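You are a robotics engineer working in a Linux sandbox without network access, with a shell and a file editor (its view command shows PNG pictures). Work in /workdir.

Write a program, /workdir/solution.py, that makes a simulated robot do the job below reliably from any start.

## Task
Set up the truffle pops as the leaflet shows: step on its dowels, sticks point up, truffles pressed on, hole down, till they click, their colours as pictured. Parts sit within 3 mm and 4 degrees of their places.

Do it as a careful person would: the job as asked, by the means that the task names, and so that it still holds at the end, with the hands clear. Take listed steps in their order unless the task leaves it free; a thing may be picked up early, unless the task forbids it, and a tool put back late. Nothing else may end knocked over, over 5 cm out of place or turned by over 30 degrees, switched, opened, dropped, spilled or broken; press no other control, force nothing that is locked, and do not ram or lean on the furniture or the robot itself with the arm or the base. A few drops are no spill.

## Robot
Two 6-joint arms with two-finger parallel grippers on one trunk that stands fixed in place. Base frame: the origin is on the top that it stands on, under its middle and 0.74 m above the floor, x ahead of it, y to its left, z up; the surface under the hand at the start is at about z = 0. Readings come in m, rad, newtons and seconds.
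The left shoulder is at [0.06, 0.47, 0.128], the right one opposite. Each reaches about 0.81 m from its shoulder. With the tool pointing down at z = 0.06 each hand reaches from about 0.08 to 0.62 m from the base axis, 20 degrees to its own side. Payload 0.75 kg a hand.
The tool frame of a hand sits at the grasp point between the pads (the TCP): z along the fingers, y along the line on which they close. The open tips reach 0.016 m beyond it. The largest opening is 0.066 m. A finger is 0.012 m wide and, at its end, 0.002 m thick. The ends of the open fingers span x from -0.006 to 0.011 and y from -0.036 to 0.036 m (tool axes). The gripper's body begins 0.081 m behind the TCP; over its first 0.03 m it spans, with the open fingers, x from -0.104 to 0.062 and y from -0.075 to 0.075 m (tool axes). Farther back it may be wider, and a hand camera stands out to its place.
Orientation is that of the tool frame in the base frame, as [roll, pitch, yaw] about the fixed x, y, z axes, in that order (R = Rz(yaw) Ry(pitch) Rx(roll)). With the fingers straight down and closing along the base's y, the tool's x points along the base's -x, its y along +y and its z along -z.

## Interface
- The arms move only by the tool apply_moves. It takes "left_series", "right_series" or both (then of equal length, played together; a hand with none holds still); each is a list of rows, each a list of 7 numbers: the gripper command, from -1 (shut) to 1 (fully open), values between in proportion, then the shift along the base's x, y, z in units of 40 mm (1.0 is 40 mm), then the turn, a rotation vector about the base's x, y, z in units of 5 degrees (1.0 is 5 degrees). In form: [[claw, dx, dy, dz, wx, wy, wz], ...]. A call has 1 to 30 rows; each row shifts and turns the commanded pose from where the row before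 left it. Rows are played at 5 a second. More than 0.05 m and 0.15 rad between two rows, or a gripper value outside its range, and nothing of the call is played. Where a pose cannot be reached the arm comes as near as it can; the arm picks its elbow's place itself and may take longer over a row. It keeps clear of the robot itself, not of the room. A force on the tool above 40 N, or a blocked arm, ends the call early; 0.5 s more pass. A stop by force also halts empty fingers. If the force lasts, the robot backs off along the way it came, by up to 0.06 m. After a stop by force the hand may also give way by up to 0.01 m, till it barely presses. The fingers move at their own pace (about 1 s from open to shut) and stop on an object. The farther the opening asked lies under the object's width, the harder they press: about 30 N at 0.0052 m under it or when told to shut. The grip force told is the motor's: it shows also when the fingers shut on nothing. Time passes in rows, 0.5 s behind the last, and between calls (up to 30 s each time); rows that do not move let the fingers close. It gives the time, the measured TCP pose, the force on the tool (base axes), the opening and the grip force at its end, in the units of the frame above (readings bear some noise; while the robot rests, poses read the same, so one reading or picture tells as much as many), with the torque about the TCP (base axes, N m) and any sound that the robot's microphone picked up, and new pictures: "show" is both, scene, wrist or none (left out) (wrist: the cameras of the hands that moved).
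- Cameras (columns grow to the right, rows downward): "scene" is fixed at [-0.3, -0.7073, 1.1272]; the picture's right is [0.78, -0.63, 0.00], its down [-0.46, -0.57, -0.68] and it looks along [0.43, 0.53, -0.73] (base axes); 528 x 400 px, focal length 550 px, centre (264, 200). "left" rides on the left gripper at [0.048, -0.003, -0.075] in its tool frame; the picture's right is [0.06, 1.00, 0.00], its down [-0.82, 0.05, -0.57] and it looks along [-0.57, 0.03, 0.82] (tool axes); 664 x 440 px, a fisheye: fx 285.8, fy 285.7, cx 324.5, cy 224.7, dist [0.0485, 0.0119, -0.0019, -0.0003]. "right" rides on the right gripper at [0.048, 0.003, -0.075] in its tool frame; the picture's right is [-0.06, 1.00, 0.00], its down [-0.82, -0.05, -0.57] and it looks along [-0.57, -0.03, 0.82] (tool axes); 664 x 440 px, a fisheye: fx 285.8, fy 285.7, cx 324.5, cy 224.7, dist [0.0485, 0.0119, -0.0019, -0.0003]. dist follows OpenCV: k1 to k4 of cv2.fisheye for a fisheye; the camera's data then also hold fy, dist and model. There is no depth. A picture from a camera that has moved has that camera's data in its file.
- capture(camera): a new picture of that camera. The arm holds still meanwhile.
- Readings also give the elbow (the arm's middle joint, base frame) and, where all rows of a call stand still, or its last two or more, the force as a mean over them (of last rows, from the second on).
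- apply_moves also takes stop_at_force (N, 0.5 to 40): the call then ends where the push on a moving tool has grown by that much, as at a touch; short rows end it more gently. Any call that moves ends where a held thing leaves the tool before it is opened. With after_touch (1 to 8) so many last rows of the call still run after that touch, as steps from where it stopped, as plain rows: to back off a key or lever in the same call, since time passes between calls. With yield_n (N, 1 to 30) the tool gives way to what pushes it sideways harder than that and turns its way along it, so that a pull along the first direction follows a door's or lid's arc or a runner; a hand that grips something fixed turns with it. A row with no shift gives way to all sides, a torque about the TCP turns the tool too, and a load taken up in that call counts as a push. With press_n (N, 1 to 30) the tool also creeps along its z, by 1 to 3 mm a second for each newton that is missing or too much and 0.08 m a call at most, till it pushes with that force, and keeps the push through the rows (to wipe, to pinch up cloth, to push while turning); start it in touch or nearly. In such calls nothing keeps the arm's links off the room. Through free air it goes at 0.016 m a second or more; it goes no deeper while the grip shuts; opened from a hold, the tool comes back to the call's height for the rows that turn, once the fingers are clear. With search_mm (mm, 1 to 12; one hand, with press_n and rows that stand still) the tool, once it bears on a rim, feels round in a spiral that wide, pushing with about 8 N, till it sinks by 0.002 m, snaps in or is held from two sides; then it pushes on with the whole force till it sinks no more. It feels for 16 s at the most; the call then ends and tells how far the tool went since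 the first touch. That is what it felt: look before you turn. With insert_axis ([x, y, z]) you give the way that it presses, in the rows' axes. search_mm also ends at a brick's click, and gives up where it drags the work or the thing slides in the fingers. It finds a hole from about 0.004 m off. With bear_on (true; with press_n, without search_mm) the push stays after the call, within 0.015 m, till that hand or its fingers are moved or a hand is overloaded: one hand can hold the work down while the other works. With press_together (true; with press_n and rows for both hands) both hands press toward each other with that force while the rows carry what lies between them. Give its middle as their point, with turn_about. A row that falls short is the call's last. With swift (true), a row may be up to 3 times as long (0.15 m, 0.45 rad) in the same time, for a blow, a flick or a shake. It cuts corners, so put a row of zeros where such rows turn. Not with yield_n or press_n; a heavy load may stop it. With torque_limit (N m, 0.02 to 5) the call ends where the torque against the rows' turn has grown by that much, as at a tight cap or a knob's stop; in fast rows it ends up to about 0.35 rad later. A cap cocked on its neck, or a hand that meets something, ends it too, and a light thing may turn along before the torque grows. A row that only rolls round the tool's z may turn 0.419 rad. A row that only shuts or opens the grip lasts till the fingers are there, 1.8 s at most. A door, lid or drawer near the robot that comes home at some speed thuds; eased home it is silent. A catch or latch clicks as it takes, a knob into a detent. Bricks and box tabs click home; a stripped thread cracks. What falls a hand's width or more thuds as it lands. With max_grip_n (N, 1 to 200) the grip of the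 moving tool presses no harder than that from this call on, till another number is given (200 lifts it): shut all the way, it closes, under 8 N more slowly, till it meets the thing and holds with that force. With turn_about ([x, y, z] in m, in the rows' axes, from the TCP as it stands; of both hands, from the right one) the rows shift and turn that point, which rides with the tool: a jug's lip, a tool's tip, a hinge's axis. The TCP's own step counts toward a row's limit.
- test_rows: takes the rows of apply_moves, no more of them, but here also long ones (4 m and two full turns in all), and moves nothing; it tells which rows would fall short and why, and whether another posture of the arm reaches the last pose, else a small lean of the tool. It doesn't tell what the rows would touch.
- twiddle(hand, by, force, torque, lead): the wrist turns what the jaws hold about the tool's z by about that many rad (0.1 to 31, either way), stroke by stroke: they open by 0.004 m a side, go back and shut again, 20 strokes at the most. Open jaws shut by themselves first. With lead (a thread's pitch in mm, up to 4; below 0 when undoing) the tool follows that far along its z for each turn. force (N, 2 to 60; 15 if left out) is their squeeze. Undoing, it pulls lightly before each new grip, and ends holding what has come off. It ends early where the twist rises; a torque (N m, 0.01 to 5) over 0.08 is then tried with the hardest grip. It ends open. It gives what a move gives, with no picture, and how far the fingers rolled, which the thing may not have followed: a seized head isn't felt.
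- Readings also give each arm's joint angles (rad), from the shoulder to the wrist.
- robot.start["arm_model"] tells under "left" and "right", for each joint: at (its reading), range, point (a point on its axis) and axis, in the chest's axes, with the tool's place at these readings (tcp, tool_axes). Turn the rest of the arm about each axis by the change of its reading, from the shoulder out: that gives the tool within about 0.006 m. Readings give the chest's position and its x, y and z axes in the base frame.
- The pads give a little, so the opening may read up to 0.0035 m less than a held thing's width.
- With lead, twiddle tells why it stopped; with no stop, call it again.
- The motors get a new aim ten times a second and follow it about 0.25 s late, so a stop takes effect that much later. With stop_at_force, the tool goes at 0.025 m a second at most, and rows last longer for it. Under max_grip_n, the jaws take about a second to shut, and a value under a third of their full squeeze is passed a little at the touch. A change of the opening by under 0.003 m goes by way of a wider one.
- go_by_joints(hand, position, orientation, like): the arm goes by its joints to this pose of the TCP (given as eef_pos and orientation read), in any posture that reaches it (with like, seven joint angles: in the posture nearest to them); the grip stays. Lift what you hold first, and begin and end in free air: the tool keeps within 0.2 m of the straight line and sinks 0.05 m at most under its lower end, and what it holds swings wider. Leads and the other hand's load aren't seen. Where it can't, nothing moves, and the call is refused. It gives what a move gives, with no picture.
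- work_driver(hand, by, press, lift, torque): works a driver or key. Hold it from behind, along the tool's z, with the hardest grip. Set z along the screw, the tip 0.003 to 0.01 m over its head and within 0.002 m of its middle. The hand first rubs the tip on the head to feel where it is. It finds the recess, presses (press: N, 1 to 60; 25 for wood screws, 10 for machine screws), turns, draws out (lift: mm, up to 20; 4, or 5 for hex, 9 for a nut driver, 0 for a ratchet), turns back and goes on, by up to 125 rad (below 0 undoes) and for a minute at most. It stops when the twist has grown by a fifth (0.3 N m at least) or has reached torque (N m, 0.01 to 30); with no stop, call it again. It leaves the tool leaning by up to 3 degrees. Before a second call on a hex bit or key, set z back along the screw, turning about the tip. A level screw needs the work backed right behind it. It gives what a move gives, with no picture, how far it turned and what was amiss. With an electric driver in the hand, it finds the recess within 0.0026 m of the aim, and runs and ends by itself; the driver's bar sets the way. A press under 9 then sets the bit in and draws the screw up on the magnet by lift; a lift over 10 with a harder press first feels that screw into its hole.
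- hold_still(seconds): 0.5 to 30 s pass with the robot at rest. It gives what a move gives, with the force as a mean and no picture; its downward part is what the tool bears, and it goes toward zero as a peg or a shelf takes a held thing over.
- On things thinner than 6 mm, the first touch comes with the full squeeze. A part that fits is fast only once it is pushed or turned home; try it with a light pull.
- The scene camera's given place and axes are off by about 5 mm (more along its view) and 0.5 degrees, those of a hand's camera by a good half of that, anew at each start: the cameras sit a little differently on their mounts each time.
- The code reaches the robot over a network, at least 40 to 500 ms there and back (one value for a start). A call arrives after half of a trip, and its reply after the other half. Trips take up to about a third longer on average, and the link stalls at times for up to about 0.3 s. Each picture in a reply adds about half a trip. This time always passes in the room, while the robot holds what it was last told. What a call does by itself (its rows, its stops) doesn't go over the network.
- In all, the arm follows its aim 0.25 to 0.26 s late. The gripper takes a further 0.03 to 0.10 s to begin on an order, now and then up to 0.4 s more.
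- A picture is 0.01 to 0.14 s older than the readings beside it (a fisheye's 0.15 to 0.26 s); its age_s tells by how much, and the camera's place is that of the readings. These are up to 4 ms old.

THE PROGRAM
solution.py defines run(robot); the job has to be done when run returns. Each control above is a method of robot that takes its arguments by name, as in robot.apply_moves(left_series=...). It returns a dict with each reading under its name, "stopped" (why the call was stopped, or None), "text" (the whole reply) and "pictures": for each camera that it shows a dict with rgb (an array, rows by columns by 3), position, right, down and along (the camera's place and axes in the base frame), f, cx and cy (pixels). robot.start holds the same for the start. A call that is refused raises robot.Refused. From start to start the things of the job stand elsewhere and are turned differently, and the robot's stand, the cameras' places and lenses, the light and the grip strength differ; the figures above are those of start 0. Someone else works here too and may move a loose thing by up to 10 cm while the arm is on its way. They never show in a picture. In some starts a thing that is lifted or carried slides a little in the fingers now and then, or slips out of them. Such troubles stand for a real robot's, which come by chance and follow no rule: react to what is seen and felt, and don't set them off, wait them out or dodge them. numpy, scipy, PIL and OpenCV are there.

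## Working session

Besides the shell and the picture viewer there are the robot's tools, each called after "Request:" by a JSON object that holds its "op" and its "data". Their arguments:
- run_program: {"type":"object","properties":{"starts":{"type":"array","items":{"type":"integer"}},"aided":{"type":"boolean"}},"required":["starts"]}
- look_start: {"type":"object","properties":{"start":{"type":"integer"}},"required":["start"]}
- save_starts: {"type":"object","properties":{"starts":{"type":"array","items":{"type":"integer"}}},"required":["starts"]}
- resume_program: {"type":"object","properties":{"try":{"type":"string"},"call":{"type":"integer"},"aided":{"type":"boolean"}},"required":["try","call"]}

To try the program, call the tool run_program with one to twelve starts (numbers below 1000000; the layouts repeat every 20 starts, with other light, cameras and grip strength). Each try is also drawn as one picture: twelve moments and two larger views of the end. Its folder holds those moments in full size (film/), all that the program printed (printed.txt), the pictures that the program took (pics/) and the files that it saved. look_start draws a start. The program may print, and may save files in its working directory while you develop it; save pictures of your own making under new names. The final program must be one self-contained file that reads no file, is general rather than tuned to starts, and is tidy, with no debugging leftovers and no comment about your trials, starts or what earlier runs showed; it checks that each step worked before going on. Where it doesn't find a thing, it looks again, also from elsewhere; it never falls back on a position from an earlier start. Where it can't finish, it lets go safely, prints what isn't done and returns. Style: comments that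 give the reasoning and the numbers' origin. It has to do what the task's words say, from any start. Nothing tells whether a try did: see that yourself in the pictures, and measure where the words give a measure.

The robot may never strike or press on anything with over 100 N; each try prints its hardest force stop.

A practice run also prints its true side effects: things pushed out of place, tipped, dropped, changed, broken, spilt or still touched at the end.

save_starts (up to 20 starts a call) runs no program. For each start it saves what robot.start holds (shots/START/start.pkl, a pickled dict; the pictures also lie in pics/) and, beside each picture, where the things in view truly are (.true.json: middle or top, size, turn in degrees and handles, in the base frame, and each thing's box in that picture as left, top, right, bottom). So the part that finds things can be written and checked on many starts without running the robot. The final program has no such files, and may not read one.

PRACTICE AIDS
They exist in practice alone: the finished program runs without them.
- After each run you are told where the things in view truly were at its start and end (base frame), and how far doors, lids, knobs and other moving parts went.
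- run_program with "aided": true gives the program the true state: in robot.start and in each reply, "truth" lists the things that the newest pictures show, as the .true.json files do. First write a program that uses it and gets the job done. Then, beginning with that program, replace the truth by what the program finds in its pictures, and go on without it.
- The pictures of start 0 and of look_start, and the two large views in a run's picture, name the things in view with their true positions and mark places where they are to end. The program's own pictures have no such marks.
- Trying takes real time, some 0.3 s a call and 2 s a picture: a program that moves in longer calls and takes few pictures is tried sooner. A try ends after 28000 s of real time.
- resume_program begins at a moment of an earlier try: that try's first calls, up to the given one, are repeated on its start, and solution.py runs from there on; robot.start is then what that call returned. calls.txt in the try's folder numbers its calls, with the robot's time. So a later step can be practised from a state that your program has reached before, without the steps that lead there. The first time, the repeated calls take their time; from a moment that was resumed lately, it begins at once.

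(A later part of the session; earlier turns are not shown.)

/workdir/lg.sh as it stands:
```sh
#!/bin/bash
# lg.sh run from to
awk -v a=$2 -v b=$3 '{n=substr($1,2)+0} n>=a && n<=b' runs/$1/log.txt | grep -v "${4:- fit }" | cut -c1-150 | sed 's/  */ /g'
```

```bash
cd /workdir && cat src/70_bench.py
```

```text
# ---------------------------------------------------------------------------
# The bench: what lies where, looking for it, and getting about
# ---------------------------------------------------------------------------

ALL_ROUND = np.arange(0, 360, 15) * DEG
NO_WAY = (-np.inf, None)
SPOTS = grid((0.14, 7), (0.3, 15), (0, 0)) + [0.31, 0, BOARD_Z]  # where a truffle might be laid down

# Places and leans from which a hand sees its half of the bench; it can't hover over its own foot.
STRIPS = ((0.16, 0.1, 2), (0.29, 0.1, 2), (0.42, 0.14, 2), (0.44, 0.38, 2), (0.33, 0.38, 2), (0.29, 0.36, -12),
          (0.13, 0.18, -22))


class Truffle:
    def __init__(self, middle, flavour, hole=-UP):
        self.middle, self.flavour, self.hole = middle, flavour, hole
        self.misses = 0


class Bench:
    def __init__(self, robot):
        self.robot = robot
        chest = robot.start["chest position"]
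        self.belief = Belief({hand: Chain(robot.start["arm_model"][hand], chest) for hand in HANDS})
        self.arms = [Arm(robot, hand, self.belief) for hand in HANDS]
        self.blocks = self.belief.blocks
        self.step_on = False
        self.filled = {"holder": set(range(len(SLOTS))), "stand": set()}  # holes that have a stick
        self.topped = set()  # places that have a truffle
        self.truffles = []  # those that lie loose
        self.fallen = None  # the pose of a stick that lies loose
        self.flavours, self.panel = None, np.array([0.52, 0, 0.06])  # the leaflet, near till it is read
        self.flat = np.zeros(len(SPOTS), bool)

    def other(self, arm):
        return self.arms[arm is self.arms[0]]

    def carrier(self, kind):
        return next((arm for arm in self.arms if arm.load and arm.load.kind == kind), None)

    def socket(self, name, index):
        """The pose of a stick that stands in this hole."""
        return self.blocks[name] @ pose(HOLES[name][index] - UP * DEPTH[name])

    def pop(self, place):
        """The pose of the truffle at this place: the point reaches 1 mm past its middle."""
        return self.socket("stand", place) @ pose(UP * (STICK_LENGTH - 0.001))

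    def shape(self, name):
        return {"stand": stand_shape(self.step_on, self.carrier("step"), self.filled["stand"]),
                "step": step_shape, "holder": holder_shape(self.filled["holder"])}[name]

    # -- getting about ------------------------------------------------------

    def obstacles(self, but=()):
        """All that a hand must miss, leaving out what it is about to touch."""
        found = {name: block_beads(frame, SIZE[name]) for name, frame in self.blocks.items()}
        if self.step_on:
            found["step"] = block_beads(self.blocks["stand"] @ STEP_SEAT, SIZE["step"])
        for name in self.filled.keys() & self.blocks.keys():
            for index in self.filled[name]:
                found[name, index] = stick_beads(self.socket(name, index))
        for place in self.topped:
            found["pop", place] = beads(self.pop(place)[:3, 3], TRUFFLE_RADIUS + 0.002)
        for truffle in self.truffles:
            found[truffle] = beads(truffle.middle, TRUFFLE_RADIUS + 0.001)
        sheet = grid((0, 0), (0.22, 11), (0.14, 7)) + [0, 0.16, 0.08]  # the panel is its lower right corner
        found["leaflet"] = beads(self.panel + sheet + np.outer(0.005 + 0.3 * sheet[:, 2], X), 0.01)
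        found["trunk"] = beads(np.outer(np.arange(0, 0.32, 0.02), UP), 0.05)
        for arm in self.arms:
            found[arm] = beads(arm.chain.shoulder + np.outer([-0.1, -0.06, -0.02, 0.02], UP), 0.07)
        return np.concatenate([balls for key, balls in found.items() if key not in but])

    @staticmethod
    def lifted(arm, frame, z):
        """The pose raised to at least z; drawn toward the shoulder, or tipped, to stay in reach."""
        frame = at_height(frame, max(z, frame[2, 3]))
        for _ in range(6):
            wrist = arm.chain.to_wrist(frame)
            room = np.sqrt((arm.chain.upper + arm.chain.fore - 0.008) ** 2 - wrist[2] ** 2)
            frame = pose(level(heading(wrist)) * min(0, room - norm(wrist[:2]))) @ frame
            joints = arm.chain.joints(frame)
            joints[4] = min(joints[4], Chain.BEND)
            reached = arm.chain.forward(joints)[0]
            frame[:3, :3] = reached[:3, :3]
        return reached

    def travel(self, arm, target, look=False):
        """Rise, cross and come down, at the least height that clears everything by 2 cm."""
        other, boxes = self.other(arm), hand_boxes(arm.opening)
        if arm.load:
            boxes = np.concatenate([boxes, arm.load.boxes()])
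        low, high = np.split(hand_boxes(other.opening), 2, axis=1)
        other_hand = carry(other.tool, low + (high - low) * (0.5 + grid(*[(0.5, 1)] * 3)))
        obstacles = np.concatenate([self.obstacles(), beads(other_hand, 0.012)])
        start, routes = arm.tool, []
        for z in np.arange(min(start[2, 3], target[2, 3], 0.26), 0.29, 0.02):
            route = arm.chain.swing(self.lifted(arm, start, z), self.lifted(arm, target, z))
            # A truffle, 5 cm high at most, may lie anywhere by now.
            gap = min(min(clearance(frame, boxes, obstacles), lowest(frame, boxes) - 0.04) for frame in route)
            routes.append((gap - 0.02 * z, z, route))
            if gap > 0.02:
                break
        z, route = max(routes, key=lambda tried: tried[0])[1:]
        if max(r[0] for r in routes) < 0.005: say('   tight travel', mm(max(r[0] for r in routes) + 0.02 * z))  #DEV
        rise, fall = ([self.lifted(arm, frame, h) for h in np.arange(frame[2, 3], z, 0.03)] for frame in (start, target))
        arm.go(*rise[1:], *route[::3], route[-1], *fall[:0:-1], target, look=look)

    def park(self, arm):
        rest = pose([0.30, arm.side * 0.42, 0.23], tool_axes(-arm.side * 12 * DEG, 10 * DEG))
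        if norm(rest[:3, 3] - arm.tool[:3, 3]) > 0.03:
            self.travel(arm, rest)

    def best_turn(self, arm, frame, hold, opening, obstacles, turns=ALL_ROUND, toll=lambda tool: 0):
        """How to turn a thing about the z of its pose `frame`, if the tool has it at `hold`.

        Gives the merit and the turn. Merit is the hand's gap to the obstacles, up to 12 mm, less
        a little for a stretched, leaning or twisted arm, and less the `toll` on the tool's pose.
        """
        boxes, best = hand_boxes(opening), NO_WAY
        obstacles = obstacles[norm(obstacles[:, :2] - frame[:2, 3], axis=1) < 0.24]
        for by in turns:
            tool = frame @ spun(by) @ inv(hold)
            spare = min(arm.chain.spare(tool), arm.chain.spare(raised(tool, 0.06)))
            if spare <= 0:
                continue
            elbow, spin = arm.chain.joints(tool)[[2, 5]]
            merit = 0.2 * min(spare, 0.02) - 0.002 * abs(spin) - 0.006 * angle(tool[:3, 2], -UP)
            merit -= 0.05 * max(0, 0.95 - elbow)  # straighter than this, its height scatters by 3 mm
            merit -= toll(tool)
            if merit + 0.012 > best[0]:
                gap = min(clearance(raised(tool, h), boxes, obstacles) for h in (0, 0.015, 0.035, 0.06))
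                gap = min(gap, lowest(tool, boxes[boxes[:, 1, 2] < -0.025]) - BOARD_Z - 0.008)  # over the tray's rim
                if gap > 0.001 and merit + min(gap, 0.012) > best[0]:
                    best = merit + min(gap, 0.012), spun(by)
        return best

    def poor_view(self, arm, name):
        """A toll on poses from which little of a block shows above the fingers."""
        marks = carry(self.blocks[name], grid((0.5, 3), (0.5, 1), (0, 0)) * SIZE[name])

        def toll(tool):
            pixels = arm.view.project(carry(inv(tool @ arm.mount), marks))
            return 0.015 * max(0, 0.45 - np.mean(arm.view.shows(pixels) & (pixels[:, 1] < 190)))
        return toll

    # -- looking --------------------------------------------------------------

    def viewpoint(self, arm, point, height, lean=0, swing=0):
        """A pose whose camera, `height` above `point`, sees it just above the fingertips.

        The hand is swung about the vertical, and tipped toward the point till that is in reach.
        """
        outward = heading(point - arm.chain.shoulder)
        for tip in sorted(np.arange(-48, 64, 4) * DEG, key=abs):
            axes = turn(level(outward - np.pi / 2) * tip) @ tool_axes(outward + arm.side * swing * DEG, lean * DEG)
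            sight = axes @ [-np.sin(12 * DEG), 0, np.cos(12 * DEG)]
            tool = pose(point + sight * height / sight[2] - axes @ arm.mount[:3, 3], axes)
            if arm.chain.spare(tool) > 0.005:
                return tool
        raise Setback(f"the {arm.hand} hand can't look at {point.round(2)}")

    def peer(self, arm, point, height, lean=0, swing=0):
        """Look at a point from above, from higher up if something stands in the hand's way."""
        self.park(self.other(arm))
        for height in np.arange(height, height + 0.16, 0.03):
            tool = self.viewpoint(arm, point, height, lean, swing)
            if clearance(tool, hand_boxes(arm.opening), self.obstacles()) > 0.02:
                break
        self.travel(arm, tool, look=True)

    def peer_across(self, arm, middle, length, height, lean=0):
        """The picture is wide and low, so something long should lie across it."""
        across = (heading(length) - heading(middle - arm.chain.shoulder)) % np.pi - np.pi / 2
        self.peer(arm, middle, height, lean, arm.side * np.clip(across / DEG, -70, 70))

    def free_arm(self, point):
        """The empty hand that is nearest to a point, opened so that its fingers hide little."""
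        arm = min(self.arms, key=lambda arm: (arm.load is not None, norm(point - arm.chain.shoulder)))
        arm.set_grip(WIDEST)
        return arm

    def fit(self, arm, name):
        """A block fitted to the arm's newest picture, and how many spots on it show bare board."""
        fit = self.belief.fit(arm, arm.view, name, self.shape(name))
        top = grid((1, 10), (1, 3), (0, 0)) * (SIZE[name] / 2 - 0.003)
        fit.bare = arm.view.grey(arm.view.project(carry(fit.pose, top))).sum()
        return fit

    def sight(self, arm, name, least=0):
        """Learn from the arm's newest picture where a block is. False if it isn't there."""
        fit = self.fit(arm, name)
        good = fit.edge_count >= least and fit.surprise < 7 and fit.bare < 7
        if not good or fit.bare > 2: say('   sight', name, good, 'bare', fit.bare, 'edges', fit.edge_count, 'surprise', round(fit.surprise, 1)); note('sight', arm.view, name=name, T=fit.pose)  #DEV
        if good:
            self.belief.learn(fit)
            arm.view.frame = arm.camera
        return good

    def rough(self, view, name):
        """Begin anew with a block where a picture shows it, facing as it did before."""
        frame = find_block(view, name, self.blocks.get("stand") if name == "step" else None)
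        if frame is not None:
            backward = frame[:3, 0] @ self.blocks.get(name, frame)[:3, 0] < 0
            self.belief.place(name, frame @ spun(np.pi * backward))
        return frame is not None

    def recognise(self, arm, name):
        """Find a block afresh in the arm's newest picture.

        A neighbour of its colour may draw the rough find along its length, so shifts are tried
        too. The holes tell the bare stand's front.
        """
        def likeness(frame):
            self.blocks[name] = frame
            fit = self.fit(arm, name)
            return fit.edge_count + 50 * fit.hole_count - 20 * fit.bare - 5 * fit.surprise

        if not self.rough(arm.view, name):
            return False
        turns = (0, np.pi) if name == "stand" and not self.step_on else (0,)
        self.blocks[name] = max([self.blocks[name] @ pose(X * shift) @ spun(by)
                                 for shift in (0, 0.02, -0.02, 0.045, -0.045) for by in turns], key=likeness)
        if name != "holder" and not self.step_on and self.fit(arm, name).hole_count < 3:
            return False
        return self.sight(arm, name, least=250)

    def sweep(self):
        """Look down on the whole bench, strip by strip; yields the arm after each picture."""
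        for arm in self.arms[::-1]:
            if arm.load is None:
                arm.set_grip(WIDEST)
                for x, y, lean in STRIPS:
                    self.park(self.other(arm))
                    self.travel(arm, pose([x, arm.side * y, 0.23], tool_axes(0, lean * DEG)), look=True)
                    yield arm

    def locate(self, name):
        """Find a block: where it was last, where the scene camera shows it, then everywhere."""
        def seen_closely():
            for _ in range(3):
                middle, length = self.blocks[name][:3, 3], self.blocks[name][:3, 0]
                arm = self.free_arm(middle)
                self.peer_across(arm, middle, length, 0.24)
                found = self.recognise(arm, name)
                if norm(self.blocks[name][:3, 3] - middle) < 0.04:
                    return found
            return False

        if name in self.blocks and seen_closely():
            return
        if self.rough(self.scene(), name) and seen_closely():
            return
        if not any(self.rough(arm.view, name) and seen_closely() for arm in self.sweep()):
            raise Setback(f"the {name} isn't to be seen")

    def measure_stick(self, view):
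        """The pose of a fallen stick that this picture may show, from two closer ones; or None."""
        found = find_stick(view, self.obstacles(but=list(SIZE)))
        say('   stick?', found is not None, round(view.best)); note('lying', view, known=self.obstacles(but=list(SIZE)))  #DEV
        if found is None:
            return None
        ends = view.frame[:3, 3] + found[0] * (0.03 - view.frame[2, 3]) / found[0][:, 2:]
        arm, seen = self.free_arm(ends.mean(axis=0)), []
        for lean in (20, -12, 4, 36):
            self.peer_across(arm, ends.mean(axis=0), ends[1] - ends[0], 0.14, lean)
            found = find_stick(arm.view, self.obstacles(but=list(SIZE)))
            say('   close', found and round(found[1], 2), round(arm.view.best), mm(arm.camera[:3, 3])); note('lying', arm.view, known=self.obstacles(but=list(SIZE)))  #DEV
            if found is None:
                continue
            order = 1 if (found[0][1] - found[0][0]) @ (ends[1] - ends[0]) > 0 else -1
            seen.append((arm.camera[:3, 3], found[0][::order], found[1] * order))
            for earlier in seen[:-1]:
                eyes, rays, tapers = (np.array(both) for both in zip(earlier, seen[-1]))
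                foot, point = (crossing(eyes, rays[:, end]) for end in ((0, 1) if tapers.sum() > 0 else (1, 0)))
                say('   pair', mm(foot), mm(point), mm(norm(point - foot)), tapers, tr('stick', (foot + point) / 2))  #DEV
                if angle(*rays).min() > 12 * DEG and abs(norm(point - foot) - STICK_LENGTH) < 0.008 and tapers.prod() > 0:
                    along, side = unit(point - foot), unit(np.cross(UP, point - foot))
                    return pose(foot, np.c_[np.cross(side, along), side, along])
        return None

    def locate_stick(self):
        """Look for a fallen stick along the way that sticks are carried, then everywhere."""
        def looks():
            for share, swing in ((0, 0), (0.5, 0), (1, 0), (0, 60), (1, 60)):
                point = between(self.blocks["holder"], self.blocks["stand"], share, 0)[:3, 3]
                arm = self.free_arm(point)
                self.peer(arm, point, 0.26, swing=swing)
                yield arm
            yield from self.sweep()

        found = (self.measure_stick(arm.view) for arm in looks())
        self.fallen = next((frame for frame in found if frame is not None), None)

    def scene(self):
        for arm in self.arms:
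            self.park(arm)
        return View(self.robot.capture(camera="scene")["pictures"]["scene"])

    def note_truffles(self, view):
        """Bring the list of loose truffles up to date with a picture."""
        def steep(point):
            return angle(point - view.frame[:3, 3], -UP) < 50 * DEG

        patch = grid((0.008, 1), (0.008, 1), (0, 0))
        self.truffles = [truffle for truffle in self.truffles
                         if not (steep(truffle.middle) and view.grey(view.pixels(truffle.middle + patch)).all())]
        for middle, ball in find_truffles(view):
            by_size = carry(view.frame, ball.middle)
            on_block = any(np.all(np.abs(carry(inv(frame), by_size)[:2]) < SIZE[name][:2] / 2 + 0.005)
                           for name, frame in self.blocks.items())
            if steep(middle) and middle[0] < self.panel[0] + 0.02 and (not on_block or ball.cover > 0.7):
                middle = by_size if on_block else middle
                known = [t for t in self.truffles if t.flavour == ball.flavour and norm((t.middle - middle)[:2]) < 0.028]
                if known:
                    known[0].middle = middle
                else:
                    self.truffles.append(Truffle(middle, ball.flavour))

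    def search(self, enough):
        """Note the truffles, the flat free spots and the leaflet, strip by strip, till `enough()`."""
        for arm in self.sweep():
            view = arm.view
            self.note_truffles(view)
            pixels = view.pixels(SPOTS[:, None] + grid((0.03, 3), (0.03, 3), (0, 0)))
            smooth = sample(ndimage.maximum_filter(view.roughness(), 11), pixels) < 0.025
            self.flat |= np.all(view.grey(pixels) & smooth, axis=1)
            self.flavours, self.panel = read_leaflet(view) or (self.flavours, self.panel)
            if enough():
                return True
        return False

    def survey(self):
        """Find the blocks, learn both arms' errors on the stand, and read the leaflet."""
        for arm in self.arms:
            mounted = arm.find_mount(View(self.robot.start["pictures"][arm.hand]))
            self.park(arm)
            if not arm.find_mount(arm.look()) and not mounted:
                raise Setback(f"the {arm.hand} camera doesn't show its fingers")
        scene = self.scene()
        for name in SIZE:
            self.rough(scene, name)
        for name in ("holder", "stand", "step"):
            self.locate(name)
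        for arm in self.arms:
            for height, lean, swing in ((0.2, 0, 70), (0.15, 25, 30), (0.17, 10, -35)):
                self.peer(arm, self.blocks["stand"][:3, 3], height, lean, swing)
                self.sight(arm, "stand", least=150) or self.recognise(arm, "stand")
                self.note_truffles(arm.view)
        self.search(lambda: self.flavours and len(self.truffles) >= len(PLACES))
        if not self.flavours:
            raise Setback("the leaflet couldn't be read")
```

```bash
cd /workdir && cat src/40_shapes.py; cat dev.py
```

```text
# ---------------------------------------------------------------------------
# The parts. Sizes are those of the kit, measured with the hand cameras. A block's frame lies
# in the middle of its top, x along its length.
# ---------------------------------------------------------------------------

BOARD_Z = 0.014                          # top of the white board on the counter
SIZE = {"stand": np.array([0.220, 0.110, 0.022]),
        "step": np.array([0.220, 0.044, 0.030]),
        "holder": np.array([0.162, 0.0825, 0.030])}
TOP_Z = {"stand": 0.040, "step": 0.044, "holder": 0.044}
COLOUR = {"stand": "blue", "step": "blue", "holder": "wood"}
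COLUMNS = (-0.081, -0.027, 0.027, 0.081)  # the stick holes of both rows
DOWELS = (-0.054, 0.054)
ROW_Y = 0.029                            # dowels on the +y side, the lower holes opposite
DOWEL_HEIGHT = 0.014
STEP_SEAT = pose([0, ROW_Y, SIZE["step"][2]])
MOUTH = 0.0008                           # a hole looks dark from under its chamfer on
STICK_LENGTH, STICK_RADIUS, POINT_RADIUS = 0.100, 0.0025, 0.001
DEPTH = {"stand": 0.018, "holder": 0.024}  # of their holes
TRUFFLE_RADIUS = 0.0163
THROAT_RADIUS = 0.0140                   # its hole looks dark from this near its middle on
# The eight places in the stand's frame, as the leaflet reads: the step's row, then the lower.
PLACES = np.array([[x, ROW_Y, SIZE["step"][2]] for x in COLUMNS] + [[x, -ROW_Y, 0] for x in COLUMNS])
SLOTS = np.array([[x, y, 0] for y in (-0.025, 0.025) for x in (-0.063, -0.021, 0.021, 0.063)])
HOLES = {"stand": PLACES, "holder": SLOTS}
STEP_HOLES = np.array([[x, 0, -MOUTH] for x in COLUMNS + DOWELS])


def step_shape(eye):
    return {"blue": block_outline(block_bounds(SIZE["step"]), eye)}, STEP_HOLES


def sticks_outline(mouths, length, eye):
    return [edge for mouth in mouths for edge in rod_outline(mouth, mouth + UP * length, STICK_RADIUS, eye)]


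def stand_shape(step_on, step_above, filled):
    base, step = block_bounds(SIZE["stand"]), block_bounds(SIZE["step"], STEP_SEAT[:3, 3])

    def shape(eye):
        outline = block_outline(base, eye)
        holes = [PLACES[i] - UP * MOUTH for i in range(0 if step_on else 4, 8) if i not in filled]
        if step_on:
            outline = np.concatenate([beside(outline, step, eye), beside(block_outline(step, eye), base, eye)])
            holes += list(carry(STEP_SEAT, STEP_HOLES[4:]))
        elif step_above:  # the step's own edge would be taken for the one that it hides
            outline = outline[outline[:, :, 1].min(axis=1) < 0]
        # The sticks lean in these loose holes, so only their lowest part counts.
        return {"blue": outline, "wood": np.array(sticks_outline(PLACES[list(filled)], 0.012, eye))}, holes
    return shape


def holder_shape(filled):
    def shape(eye):
        outline = block_outline(block_bounds(SIZE["holder"]), eye)
        return {"wood": np.array([*outline, *sticks_outline(SLOTS[list(filled)], 0.068, eye)])}, []
    return shape


def fingers_shape(opening):
    """Three edges of each finger: its end, its far inner edge and its near outer edge."""
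    corners = np.array([[4.8, 0, 16], [-4.8, 0, 16], [-25.2, 5.6, -40], [4.85, 1.55, 16], [12.95, 19.6, -25]])

    def shape(eye):
        fingers = [(corners / 1000 + Y * opening / 2) * [1, side, 1] for side in (-1, 1)]
        edges = [facing(f[[[0, 1], [1, 2], [3, 4]]], eye, f.mean(axis=0)) for f in fingers]
        return {"dark": np.concatenate(edges)}, []
    return shape


def find_block(view, name, taken=None):
    """Where a block of this size and colour best fits the picture, to about a centimetre.

    The picture is laid out on the plane of the block's top, and a rectangle that wants the
    colour inside and none round it is tried at each place and turn. `taken` is the stand's pose
    when the step, which has the same colour, is sought. Gives the pose, or None.
    """
    cell = 0.005
    x, y = np.meshgrid(np.arange(-0.02, 0.64, cell), np.arange(-0.6, 0.6, cell), indexing="ij")
    points = np.dstack([x, y, np.full_like(x, TOP_Z[name] - 0.008)])
    pixels = view.pixels(points)
    coloured = sample(view.tint(COLOUR[name]), pixels) > (0.13 if COLOUR[name] == "blue" else 0.4)
    # The black robot and the pops may hide it: they have no vote.
    grey = (sample(view.light, pixels) > 0.3 * view.white) & (sample(view.tint("warm"), pixels) < 0.12)
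    votes = np.where(coloured, 1.0, -1.0 * grey) * view.shows(pixels)
    if taken is not None:
        on_stand = np.abs(carry(inv(taken), points)[..., :2]) < SIZE["stand"][:2] / 2 + 0.01
        votes[on_stand.all(axis=2)] = -1
    u, v = np.mgrid[-28:29, -28:29] * cell
    best, found = 0.35, None
    for yaw in np.arange(0, 180, 4) * DEG:
        beyond = np.maximum(np.abs(u * np.cos(yaw) + v * np.sin(yaw)) - SIZE[name][0] / 2,
                            np.abs(v * np.cos(yaw) - u * np.sin(yaw)) - SIZE[name][1] / 2)
        inside, around = 1.0 * (beyond < 0), 1.0 * ((beyond > 0.005) & (beyond < 0.025))
        score = cv2.filter2D(votes, -1, inside) - 0.5 * cv2.filter2D(np.maximum(votes, 0), -1, around)
        score = cv2.GaussianBlur(score, (0, 0), 1) / inside.sum()
        if score.max() > best:
            best, at = score.max(), np.unravel_index(score.argmax(), score.shape)
            found = pose([x[at], y[at], TOP_Z[name]], turn(UP * yaw))
    return found


def stick_match(view, frame, feet, ways, buried=0.0, shaded=False):
    """The contrast, up to 1, at the sides, the point and the foot of sticks that are tried out.

    Feet and directions are given in `frame`, which itself is given in the camera's. Between the
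    fingers the point is `shaded`, and shows by its darkness more than by its colour.
    """
    feet, ways = carry(frame, feet), ways @ frame[:3, :3].T
    side = unit(np.cross(ways, feet))
    tips, near = feet + ways * STICK_LENGTH, np.cross(ways, side)
    colour = view.tint("tan")
    at_point = colour - 0.5 * np.log(view.light + 5) if shaded else colour

    def contrast(image, points, outward):
        step = outward * norm(points, axis=-1, keepdims=True) * 1.3 / view.focal[0]
        inner, outer = (sample(image, view.project(points + k * step)) for k in (-1, 1))
        return np.tanh((inner - outer) / 0.3) * view.shows(view.project(points))

    def flanks(image, lengths):
        radii = np.interp(lengths, [0.092, STICK_LENGTH], [STICK_RADIUS, POINT_RADIUS])[:, None]
        axis = feet[:, None] + ways[:, None] * lengths[:, None]
        return sum(contrast(image, axis + radii * s[:, None], s[:, None]).mean(axis=1) for s in (side, -side)) / 2

    # From above, the point's far rim and the foot's near rim end the outline. The foot may be
    # seen against a black hole, into which a mere share of colour would spread.
    point = np.minimum(contrast(at_point, tips - near * POINT_RADIUS, unit(np.cross(tips, side))),
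                       flanks(at_point, np.array([0.095, 0.097, 0.099])))
    foot = contrast(view.shade["tan"] / (0.4 * view.white), feet + near * STICK_RADIUS, unit(np.cross(side, feet)))
    return flanks(colour, np.linspace(buried + 0.005, 0.090, 11)), point, foot


class Stick:
    """A stick's pose fitted near a guess (camera frame; origin at the foot, z to the point).

    It may have slid along itself, and swung about the place `pivot` above its foot. `ranges`
    are those of grid: the lean toward x and y, and the slide.
    """

    def __init__(self, view, guess, pivot, ranges, buried=0.0, shaded=False):
        tried = grid(*ranges)
        ways = unit(np.c_[tried[:, :2], np.ones(len(tried))])
        feet = UP * pivot + ways * (tried[:, 2:] - pivot)
        sides, point, foot = stick_match(view, guess, feet, ways, buried, shaded)
        oddness = norm(tried / [0.1, 0.1, 0.01], axis=1)
        best = np.argmax(sides + 0.4 * point + (0 if buried else 0.4 * foot) - 0.04 * oddness)
        self.pose = guess @ pose(feet[best], turn_between(UP, ways[best]))
        self.sides, self.point, self.foot = sides[best], point[best], foot[best]


def find_stick(view, known):
    """A fallen stick in a picture, apart from the `known` beads: (rays to its ends, taper) or None.

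    It is a thin line of wood, either on another colour or paler than the holder. The taper is
    above 0 where the second end is the narrower.
    """
    cell, eye = 0.001, view.frame[:3, 3]
    corner = np.r_[eye[:2] - 0.3, 0.03]
    pixels = view.pixels(corner + cell * np.dstack([*np.meshgrid(range(600), range(600)), np.zeros((600, 600))]))
    wood, pale = (cv2.morphologyEx(sample(image, pixels), cv2.MORPH_TOPHAT, cv2.getStructuringElement(cv2.MORPH_ELLIPSE, (13, 13)))
                  for image in (view.tint("wood"), np.log(view.light + 10)))
    ridge = np.maximum(wood / 0.5, pale / 0.3) * (sample(view.tint("tan"), pixels) > 0.15) * view.shows(pixels)
    ridge *= sample(view.light, pixels) > 0.2 * view.white
    others, widths = unit(known[:, :3] - eye), (known[:, 3] + 0.005) / norm(known[:, :3] - eye, axis=1) + DEG
    band = grid((130, 130), (5, 10)).reshape(261, 21, 2)
    best, found = 25, None
    lines = cv2.HoughLinesP(np.uint8(ridge > 0.5), 1, DEG, 35, minLineLength=50, maxLineGap=12)
    for ends in np.reshape([] if lines is None else lines, (-1, 2, 2)).astype(float):
        for _ in range(3):  # onto its middle line, and out to its ends
            way = unit(ends[1] - ends[0])
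            cells = ends.mean(axis=0) + band @ [way, [-way[1], way[0]]]
            strip = sample(ridge, cells)
            total = np.cumsum(np.minimum(strip[:, 8:13].max(axis=1), 0.7) - 0.42)
            last = np.argmax(total - np.minimum.accumulate(total))
            first = np.argmin(total[:last + 1])
            weight = np.minimum(strip[first:last + 2], 1) ** 2 + 1e-9
            aside = np.polyfit(range(len(weight)), weight @ band[0, :, 1] / weight.sum(axis=1), 1, w=weight.sum(axis=1))
            ends = cells[[first, last], 10] + np.outer(np.polyval(aside, [0, last - first]), [-way[1], way[0]])
        rays = unit(corner + cell * np.c_[np.linspace(*ends, 20), np.zeros(20)] - eye)
        unexplained = np.mean(np.all(angle(rays[:, None], others) > widths, axis=1))
        if 55 < last - first < 160 and (total[last] - total[first]) / 0.28 * unexplained > best:
            width = np.sum(strip[first + 1:last + 1], axis=1)
            best = (total[last] - total[first]) / 0.28 * unexplained
            found = rays[[0, -1]], np.log(width[:5].sum() / width[9:18].sum() * width[-18:-9].sum() / width[-5:].sum())
    view.ridge, view.best = ridge, best  #DEV
    return found


def flavour_of(rgb):
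    """Name a colour by where its green lies between its red and blue, whatever the light."""
    red, green, blue = rgb
    hue = (red - green) / max(red - blue, 1.0)
    return "almond" if hue < 0.56 else "cocoa" if hue < 1.02 else "raspberry"


class Ball:
    """A truffle's outline fitted near a guess (camera frame): its middle, cover and flavour."""

    def __init__(self, view, guess, reach):
        rays, inward = view.edges("warm")
        way, radius = unit(guess), np.arcsin(min(0.9, TRUFFLE_RADIUS / norm(guess)))
        near = angle(rays, way) < radius + 2 * reach / view.focal[0]
        rays, inward = rays[near], inward[near]
        self.middle, self.cover, self.support, self.flavour = guess, 0.0, 0, None
        for gate in np.geomspace(reach, 0.8 + 5 * radius, 7) / view.focal[0]:
            toward = unit(way - rays * (rays @ way)[:, None])
            miss = angle(rays, way) - radius
            good = (np.abs(miss) < gate) & (np.sum(toward * inward, axis=1) > 0.85)
            if good.sum() < 10:
                return
            slope = np.c_[toward, -np.ones(len(rays))][good]
            change = np.linalg.solve(slope.T @ slope + np.diag([0.1, 0.1, 0.1, 2.0])
                                     + 1e3 * np.outer(np.r_[way, 0], np.r_[way, 0]), -slope.T @ miss[good])
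            way, radius = unit(way + change[:3]), max(radius + change[3], 0.005)
        self.middle = way * TRUFFLE_RADIUS / np.sin(radius)
        self.cover = len(np.unique(np.floor(heading(toward[good].T) / (15 * DEG)))) / 24
        exact = np.abs(angle(rays, way) - radius) < 1 / view.focal[0]
        self.support = np.sum(exact & (np.sum(toward * inward, axis=1) > 0.98)) / radius
        disc = np.concatenate([circle(12) * share for share in (0.25, 0.5, 0.7)])
        disc = view.project(way) + disc * radius * view.focal
        warm = sample(view.tint("warm"), disc) > 0.15
        if warm.mean() > 0.6:
            self.flavour = flavour_of(np.median(sample(view.soft, disc)[warm], axis=0))

    def hole(self, view):
        """The way that its hole faces, in the camera's frame, or None if it isn't on this side.

        A hole is about half as bright as all of a ring round it. The almond's flecks are
        lighter, and a finger in front of the truffle would darken the ring too.
        """
        red = cv2.GaussianBlur(view.rgb[..., 0], (0, 0), 0.0007 * view.focal[0] / norm(self.middle))
        flat = grid((0.9, 45), (0.9, 45))
        flat = flat[norm(flat, axis=1) < 0.9]
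        ways = np.c_[flat, -np.sqrt(1 - np.sum(flat ** 2, axis=1))] @ turn_between(UP, self.middle).T
        across = unit(np.cross(ways, X))

        def ring(radius, opening):
            rim = circle(12) @ np.stack([across, np.cross(ways, across)], axis=1)
            points = ways[:, None] * np.cos(opening * DEG) + rim * np.sin(opening * DEG)
            return sample(red, view.project(self.middle + radius * points))

        core, around = ring(THROAT_RADIUS, 6).mean(axis=1), ring(0.0148, 24)
        share = (core + 2) / (around.min(axis=1) + 2)
        best = share.argmin()
        self.darkness = share[best]  #DEV
        if share[best] > 0.72:
            return None
        weight = np.maximum(0.6 * core[best] + 0.4 * around[best].min() - core, 0)
        return unit((weight * (angle(ways, ways[best]) < 20 * DEG)) @ ways)


class Skin:
    """The flecks on the near side of a held truffle, which tell how it turns in the fingers."""

    CELLS = 45  # to a radius: about the picture's own grain

    def __init__(self, view, frame):
        self.frame, self.axes = frame.copy(), turn_between(UP, frame[:3, 3])
        flat = grid((1, self.CELLS), (1, self.CELLS)).reshape(2 * self.CELLS + 1, -1, 2)
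        self.ways = np.dstack([flat, -np.sqrt(np.maximum(1 - np.sum(flat ** 2, axis=2), 0))])
        pixels = view.project(frame[:3, 3] + TRUFFLE_RADIUS * self.ways @ self.axes.T)
        inside = 1.0 * (norm(flat / [0.75, 0.86], axis=2) < 1)  # clear of the fingers
        flecks = np.log(sample(view.rgb.sum(axis=2), pixels) + 15) * inside

        def blurred(image, by):
            return cv2.GaussianBlur(image, (0, 0), by) / (cv2.GaussianBlur(inside, (0, 0), by) + 1e-6) * inside

        flecks = blurred(flecks, 1.3)  # without the grain
        for _ in range(2):  # and without the shading
            flecks -= blurred(flecks, 3.6)
        self.flecks = np.tanh(flecks / (4 * np.median(np.abs(flecks[inside > 0]))))

    def axes_in(self, later):
        """The truffle's axes when it shows the later skin, or None if no turn gives that."""
        near = (self.ways[..., 2] < -0.6) & (self.flecks != 0)
        best = np.eye(3)
        for half, count, spacing in ((36, 12, 7), (3, 6, 2)):
            ways, flecks = self.ways[near][::spacing], self.flecks[near][::spacing]
            tried = Rotation.from_rotvec(grid((half, count), (half, count), (half / 2, count // 2)) * DEG).as_matrix() @ best
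            cells = np.rint((tried[:, :2] @ ways.T + 1) * self.CELLS).astype(int)
            match = unit(later.flecks[cells[:, 0], cells[:, 1]]) @ unit(flecks)
            best = tried[match.argmax()]
        self.match = match.max()  #DEV
        if match.max() < 0.3:  # unrelated skins come up to this by chance
            return None
        return later.axes @ best @ self.axes.T @ self.frame[:3, :3]


def find_truffles(view, height=0.027):
    """The truffles lying in a picture, as (middle in the base frame, Ball)."""
    rays, inward = view.edges("warm")
    eye, axes = view.frame[:3, 3], view.frame[:3, :3]
    ways = rays
    for _ in range(2):  # each edge point votes for a middle one radius inward
        distance = (eye[2] - height) / np.maximum(-ways @ axes[2], 0.05)
        ways = unit(rays + inward * (TRUFFLE_RADIUS / distance)[:, None])
    votes = (ways * distance[:, None])[distance < 0.55]
    found = []
    while len(votes):
        tree = KDTree(votes)
        rim = 2 * np.pi * TRUFFLE_RADIUS * view.focal[0] / norm(votes, axis=1)
        share = tree.query_ball_point(votes, 0.005, return_length=True) / rim
        if share.max() < 0.25:
            break
        guess = votes[share.argmax()]
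        votes = votes[norm(votes - guess, axis=1) > 0.015]
        ball = Ball(view, guess, 5)
        middle = carry(view.frame, ball.middle)
        # Its size tells its distance: a printed one or a dowel would hang in the air or be buried.
        if ball.flavour and ball.cover > 0.45 and abs(middle[2] - height) < 0.018 + 0.07 * eye[2]:
            way = unit(middle - eye)
            found.append((eye + way * (height - eye[2]) / way[2], ball))
    return found


def find_rims(view, middle):
    """Points on the tray's rim or the board's edge, from the middle of a truffle that lies near.

    Only sharp edges that run straight for 4 cm count, which shadows don't, and these are carried
    on where the truffle or the fingers hide them.
    """
    eye = view.frame[:3, 3]
    patch = grid((0.035, 28), (0.06, 24), (0, 0)).reshape(57, 49, 3) - UP * 0.005  # at the rim's height
    beyond = patch.copy()  # an edge that seems to pass under the truffle is only seen aslant
    beyond[..., 0] = np.copysign(np.maximum(np.abs(patch[..., 0]), 0.015), patch[..., 0])
    rims = []
    for axes in (turn(UP * yaw) for yaw in np.arange(0, 180, 4) * DEG):
        pixels = view.pixels(middle + patch @ axes)
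        seen = angle(middle + patch @ axes - eye, middle - eye) > 1.2 * TRUFFLE_RADIUS / norm(middle - eye)
        seen &= view.clear(pixels)
        slope = np.gradient(np.log(sample(view.light, pixels) + 10), axis=0)
        slope -= ndimage.median_filter(slope, size=(9, 1))  # without the soft shading
        votes, count = (ndimage.uniform_filter1d(image, 17, mode="constant")
                        for image in (np.clip(slope / 0.03, -1, 1) * seen, 1.0 * seen))
        rims.append(beyond[ndimage.maximum_filter1d((np.abs(votes) > 0.85 * count) & (count > 0.65), 17)] @ axes)
    return np.unique(np.round(np.concatenate(rims) / 0.002), axis=0) * 0.002


def read_leaflet(view):
    """The eight flavours in the panel FROM ABOVE and the panel's middle, or None.

    That panel is the one blue patch that encloses eight coloured discs. It shows the step's
    row on top, so its left to right is the stand's x.
    """
    blue = (view.tint("blue") > 0.09).astype(np.uint8)
    for outline in cv2.findContours(blue, cv2.RETR_EXTERNAL, cv2.CHAIN_APPROX_SIMPLE)[0]:
        hull = cv2.convexHull(outline)
        area = cv2.contourArea(hull)
        if area < 600:
            continue
        panel = cv2.fillConvexPoly(np.zeros_like(blue), hull, 1)
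        _, labels, boxes, middles = cv2.connectedComponentsWithStats(panel * (view.tint("warm") > 0.1))
        discs = np.array([i for i in range(1, len(boxes)) if boxes[i, cv2.CC_STAT_AREA] > area / 120])
        if len(discs) != 8:
            continue
        rays = view.rays(middles[discs]) @ view.frame[:3, :3].T
        left, high = rays[:, 1] / rays[:, 0], rays[:, 2] / rays[:, 0]
        order = np.concatenate([row[np.argsort(-left[row])] for row in np.argsort(-high).reshape(2, 4)])
        seen = np.c_[left, high][order]
        mapping = cv2.findHomography(seen, PLACES[:, :2].copy())[0]
        if mapping is None or np.abs(cv2.perspectiveTransform(seen[None], mapping) - PLACES[:, :2]).max() > 0.004:
            continue
        core = circle(8) * np.sqrt(area) * 0.03
        ahead = 0.067 / (seen[::4, 0] - seen[3::4, 0]).mean()  # a printed row is 67 mm long
        return ([flavour_of(sample(view.soft, middles[i] + core).mean(axis=0)) for i in discs[order]],
                view.frame[:3, 3] + ahead * np.r_[1, seen.mean(axis=0)])
    return None

# ---- dev hooks ----
import pickle, time, os, sys, traceback
cv2.setNumThreads(1)
np.set_printoptions(suppress=True, linewidth=200, precision=3)
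mm = lambda v: (np.asarray(v) * 1000).round(1)
class DevRobot:
    def __init__(s, robot):
        s.r = robot; s.start = robot.start; s.Refused = robot.Refused; s.n = 0; s.t = 0; s.truth = {}; s.last = robot.start; s.pics = []
    def __getattr__(s, name):
        def f(**kw):
            r = getattr(s.r, name)(**kw); s.n += 1; s.t = r.get('t', s.t); s.last = r
            if 'truth' in r: s.truth = r['truth']
            for c, p in (r.get('pictures') or {}).items():
                p['id'] = f'{s.n:04d}_{c}'; os.makedirs('im', exist_ok=True)
                cv2.imwrite(f'im/{p["id"]}.jpg', np.asarray(p['rgb'])[..., ::-1], [cv2.IMWRITE_JPEG_QUALITY, 97, cv2.IMWRITE_JPEG_SAMPLING_FACTOR, cv2.IMWRITE_JPEG_SAMPLING_FACTOR_444])
            x = [l for l in r['text'].split('\n') if not l.startswith(('left_', 'right_', 'chest', 't:', 'taken', 'left joints', 'right joints', 'truth'))]
            if x: say('   >>', ' | '.join(x)[:260])
            return r
        return f
DR = None
LOGF = None
def say(*a):
    global LOGF
    if LOGF is None: LOGF = open('log.txt', 'w')
    print(f'[{DR.n} {DR.t:.0f}]', *a, file=LOGF, flush=True)
def tr(name, near):
    c = [t for t in DR.truth if name in t['name']]
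    if not c: return None
    t = min(c, key=lambda t: norm(t['centre'] - near))
    return f"TRUE d{mm(t['centre'] - near)} z{t['centre'][2]} yaw{t['yaw']} tilt{t['tilt']}" if norm(t['centre'] - near) < .03 else None
def note(tag, view, **kw):
    with open('notes.pkl', 'ab') as f: pickle.dump(dict(tag=tag, id=view.id, frame=view.frame, cast=view.cast, lens=view.lens, **kw), f)
_vi = View.__init__
def _v(s, p, *a): _vi(s, p, *a); s.id = p.get('id'); s.lens = {k: v for k, v in p.items() if k != 'rgb'}
View.__init__ = _v
_bf = Belief.fit
def _f(s, arm, view, name, shape):
    F = _bf(s, arm, view, name, shape)
    say(f'      fit {arm.hand[0]} {name} e{F.edge_count} h{F.hole_count} s{F.surprise:.1f}', mm(F.change[:3]), (F.change[3:] / DEG).round(1))
    return F
Belief.fit = _f
def tl(arm):
    l = arm.load; return tr(l.kind, carry(arm.tool @ l.frame, UP * {'step': -.015, 'stick': .05, 'truffle': 0}[l.kind]))
RESUME = None; STOP = lambda job: False
class P_(pickle.Pickler):
    def persistent_id(s, o):
        if isinstance(o, DevRobot): return 'robot'
        if isinstance(o, type) and globals().get(o.__name__) is o and o.__module__ == Arm.__module__: return 'c' + o.__name__
class U_(pickle.Unpickler):
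    def persistent_load(s, i): return DR if i == 'robot' else None if i == 'none' else globals()[i[1:]]
View.__getstate__ = lambda s: {k: s.__dict__[k] for k in ('focal', 'centre', 'dist', 'size', 'frame')}
def ckpt(job):
    os.makedirs('ck', exist_ok=True)
    with open(f'ck/{DR.n}.pkl', 'wb') as f: P_(f).dump((job, DR.n))
    return STOP(job)
def begin(robot):
    global DR
    DR = DevRobot(robot)
    if RESUME: Job.__init__ = lambda s, r: None
    return DR
def resumed(job):
    if RESUME: job, DR.n = U_(open('/workdir/runs/' + RESUME, 'rb')).load()
    return job
SPOIL = []
def spoil(hole):
    if not SPOIL: return hole
    v = SPOIL.pop(0); say('SPOIL', v); return turn(np.array(v) * DEG) @ hole
DROP = []
_hv = Handling.hover
def _h(s, arm, seat, height):
    if DROP and arm.load.kind == DROP[0][0] and len(s.filled['stand']) + len(s.topped) >= DROP[0][1]:
        DROP.pop(0); rng = np.random.default_rng(int(abs(arm.joints[0]) * 1e6))
        goal = raised(seat(), height) @ inv(arm.load.frame); share = rng.uniform(0, .8)
        mid = between(arm.tool, goal, share); s.park(s.other(arm)); s.travel(arm, s.lifted(arm, mid, .21))
        keep = arm.asked; arm.set_grip(arm.opening + .006); arm.set_grip(keep); say('DROPPED', share, mm(arm.tool[:3, 3]))
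        raise Setback('dropped')
    return _hv(s, arm, seat, height)
Handling.hover = _h
```

```bash
cd /workdir && ./lg.sh 016_start41 70 200 | grep -v "settle" | cut -c1-140 | head -120
```

```text
[75 197] stick? False 25
[76 200] stick? True 48
[77 204] close 0.2 90 [342.5 113.9 168.4]
[78 207] close 0.41 90 [317.2 41.2 197.8]
[78 207] pair [280.1 35. 16.7] [375.7 11. 16.2] 98.6 [0.203 0.413] TRUE d[ 2.1 -3. 0.5] z0.017 yaw-104.0 tilt90
[78 207] merit 37.2
[78 207] FALLEN left [353.3 16.6 29.6] [-0.186 0. -0.983] [-0.982 0. 0.191] 15
[83 220] down [ 1.2 -1. 1.1] [-0.6 -2.1 8.9]
[84 222] pinched 0.0036 [-1.1 1.2 7.3]
[88 231] shown TRUE d[-2.3 -4.9 0.6] z0.26 yaw-93.0 tilt98
[91 241] arc 0.0036 TRUE d[-2.3 -3.9 0.6] z0.26 yaw-93.0 tilt98
[92 244] arc 0.0036 TRUE d[ -5.3 -13.9 -8.4] z0.251 yaw-87.0 tilt83
[93 247] arc 0.0036 None
[94 250] arc 0.0036 None
[97 256] swung TRUE d[ 1.9 -9.7 -6.5] z0.23 yaw-71.0 tilt46
[97 256] load moved [ 1.5 0.4 -4. ] [ 0.2 -1. 0. ]
[97 256] swung TRUE d[ 2.3 -6.9 -3.5] z0.23 yaw-71.0 tilt46
[97 256] merit 14.3
[107 283] load moved [0.4 0. 1.5] [ 0. -0.2 -0. ]
[107 283] over [11.7 0.4 23.1] [-0. -2.9 0.1] [ 2.5 -7.3 14.3] TRUE d[ 0.1 -1.7 -5.2] z0.12 yaw-139.0 tilt7
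[107 283] MISSED stick 0
[108 284] load moved [-8.6 -0.7 -0.6] [-0.5 5.5 0. ]
[111 291] over [ 0.6 -0.5 11.7] [-0.4 -0.2 0.2] [ 0.3 -3. 5.4] TRUE d[ 1.5 -5.1 -4.8] z0.109 yaw-139.0 tilt5
[112 293] load moved [0.7 1.1 1. ] [ 0.7 -0.5 0. ]
[112 293] over [ 8.3 0. 10.8] [-0.1 -2.6 0.2] [ 0.7 -4. 13.4] TRUE d[ 0.1 -2.1 -4.9] z0.108 yaw-139.0 tilt8
[114 296] over [ 6.1 -0.2 10.2] [ 0.7 -1.8 0.1] [ 3. -5.2 11.5] TRUE d[ 1. -2.4 -5.3] z0.107 yaw-139.0 tilt7
[116 301] over [ 5.3 -0.4 9.2] [-0.4 -1.7 0.1] [ 1. -1.3 9.7] TRUE d[ 0.9 -3.2 -5.3] z0.106 yaw-140.0 tilt7
[117 302] SETBACK the stick doesn't go right down
[125 323] merit 13.8
[133 346] over [ 6.6 0.2 22.6] [ 0.4 -1.3 -0.2] [ 1.6 -7.5 11.8] TRUE d[ 0.7 -3.9 -4.6] z0.12 yaw-140.0 tilt6
[133 346] MISSED stick 0
[134 348] load moved [-5.2 0. -0.3] [0. 3.3 0. ]
[136 352] load moved [ 1.1 0. -0.5] [ 0. -0.7 -0. ]
[139 359] over [ 9.3 -0.2 22.1] [ 0.3 -1.9 0. ] [ 2.5 -7.6 12.7] TRUE d[-0.3 -2.5 -4. ] z0.12 yaw-140.0 tilt8
[139 359] MISSED stick 0
[140 360] load moved [-8.1 0. 0.4] [ 0. 5.2 -0. ]
[140 360] SETBACK the stick has turned in the fingers
[147 380] merit 12.8
[156 406] over [ 0.9 -0.4 11.2] [-0.8 -0.5 0.1] [0.4 0.4 3.7] TRUE d[ 0.7 -5.5 -3.2] z0.11 yaw-140.0 tilt6
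[157 408] over [ 9.2 0.2 10.3] [-0.8 -2.5 0.2] [ 2.4 -5.1 13.6] TRUE d[-1.2 -1.9 -3.4] z0.109 yaw-139.0 tilt10
[159 412] load moved [0.7 1.1 0. ] [ 0.7 -0.5 0. ]
[159 412] over [7.7 0. 9.5] [ 0.5 -2.1 0. ] [ 1.4 -4.8 11.1] TRUE d[-0.5 -2.4 -3.6] z0.108 yaw-138.0 tilt9
[161 416] over [6.3 0. 8.5] [ 0. -1.9 -0.2] [ 0. -2.2 14.3] TRUE d[-0.2 -3.3 -3.7] z0.107 yaw-139.0 tilt8
[162 418] SETBACK the stick doesn't go right down
[180 476] SETBACK the holder isn't to be seen
[194 520] SETBACK the holder isn't to be seen
```

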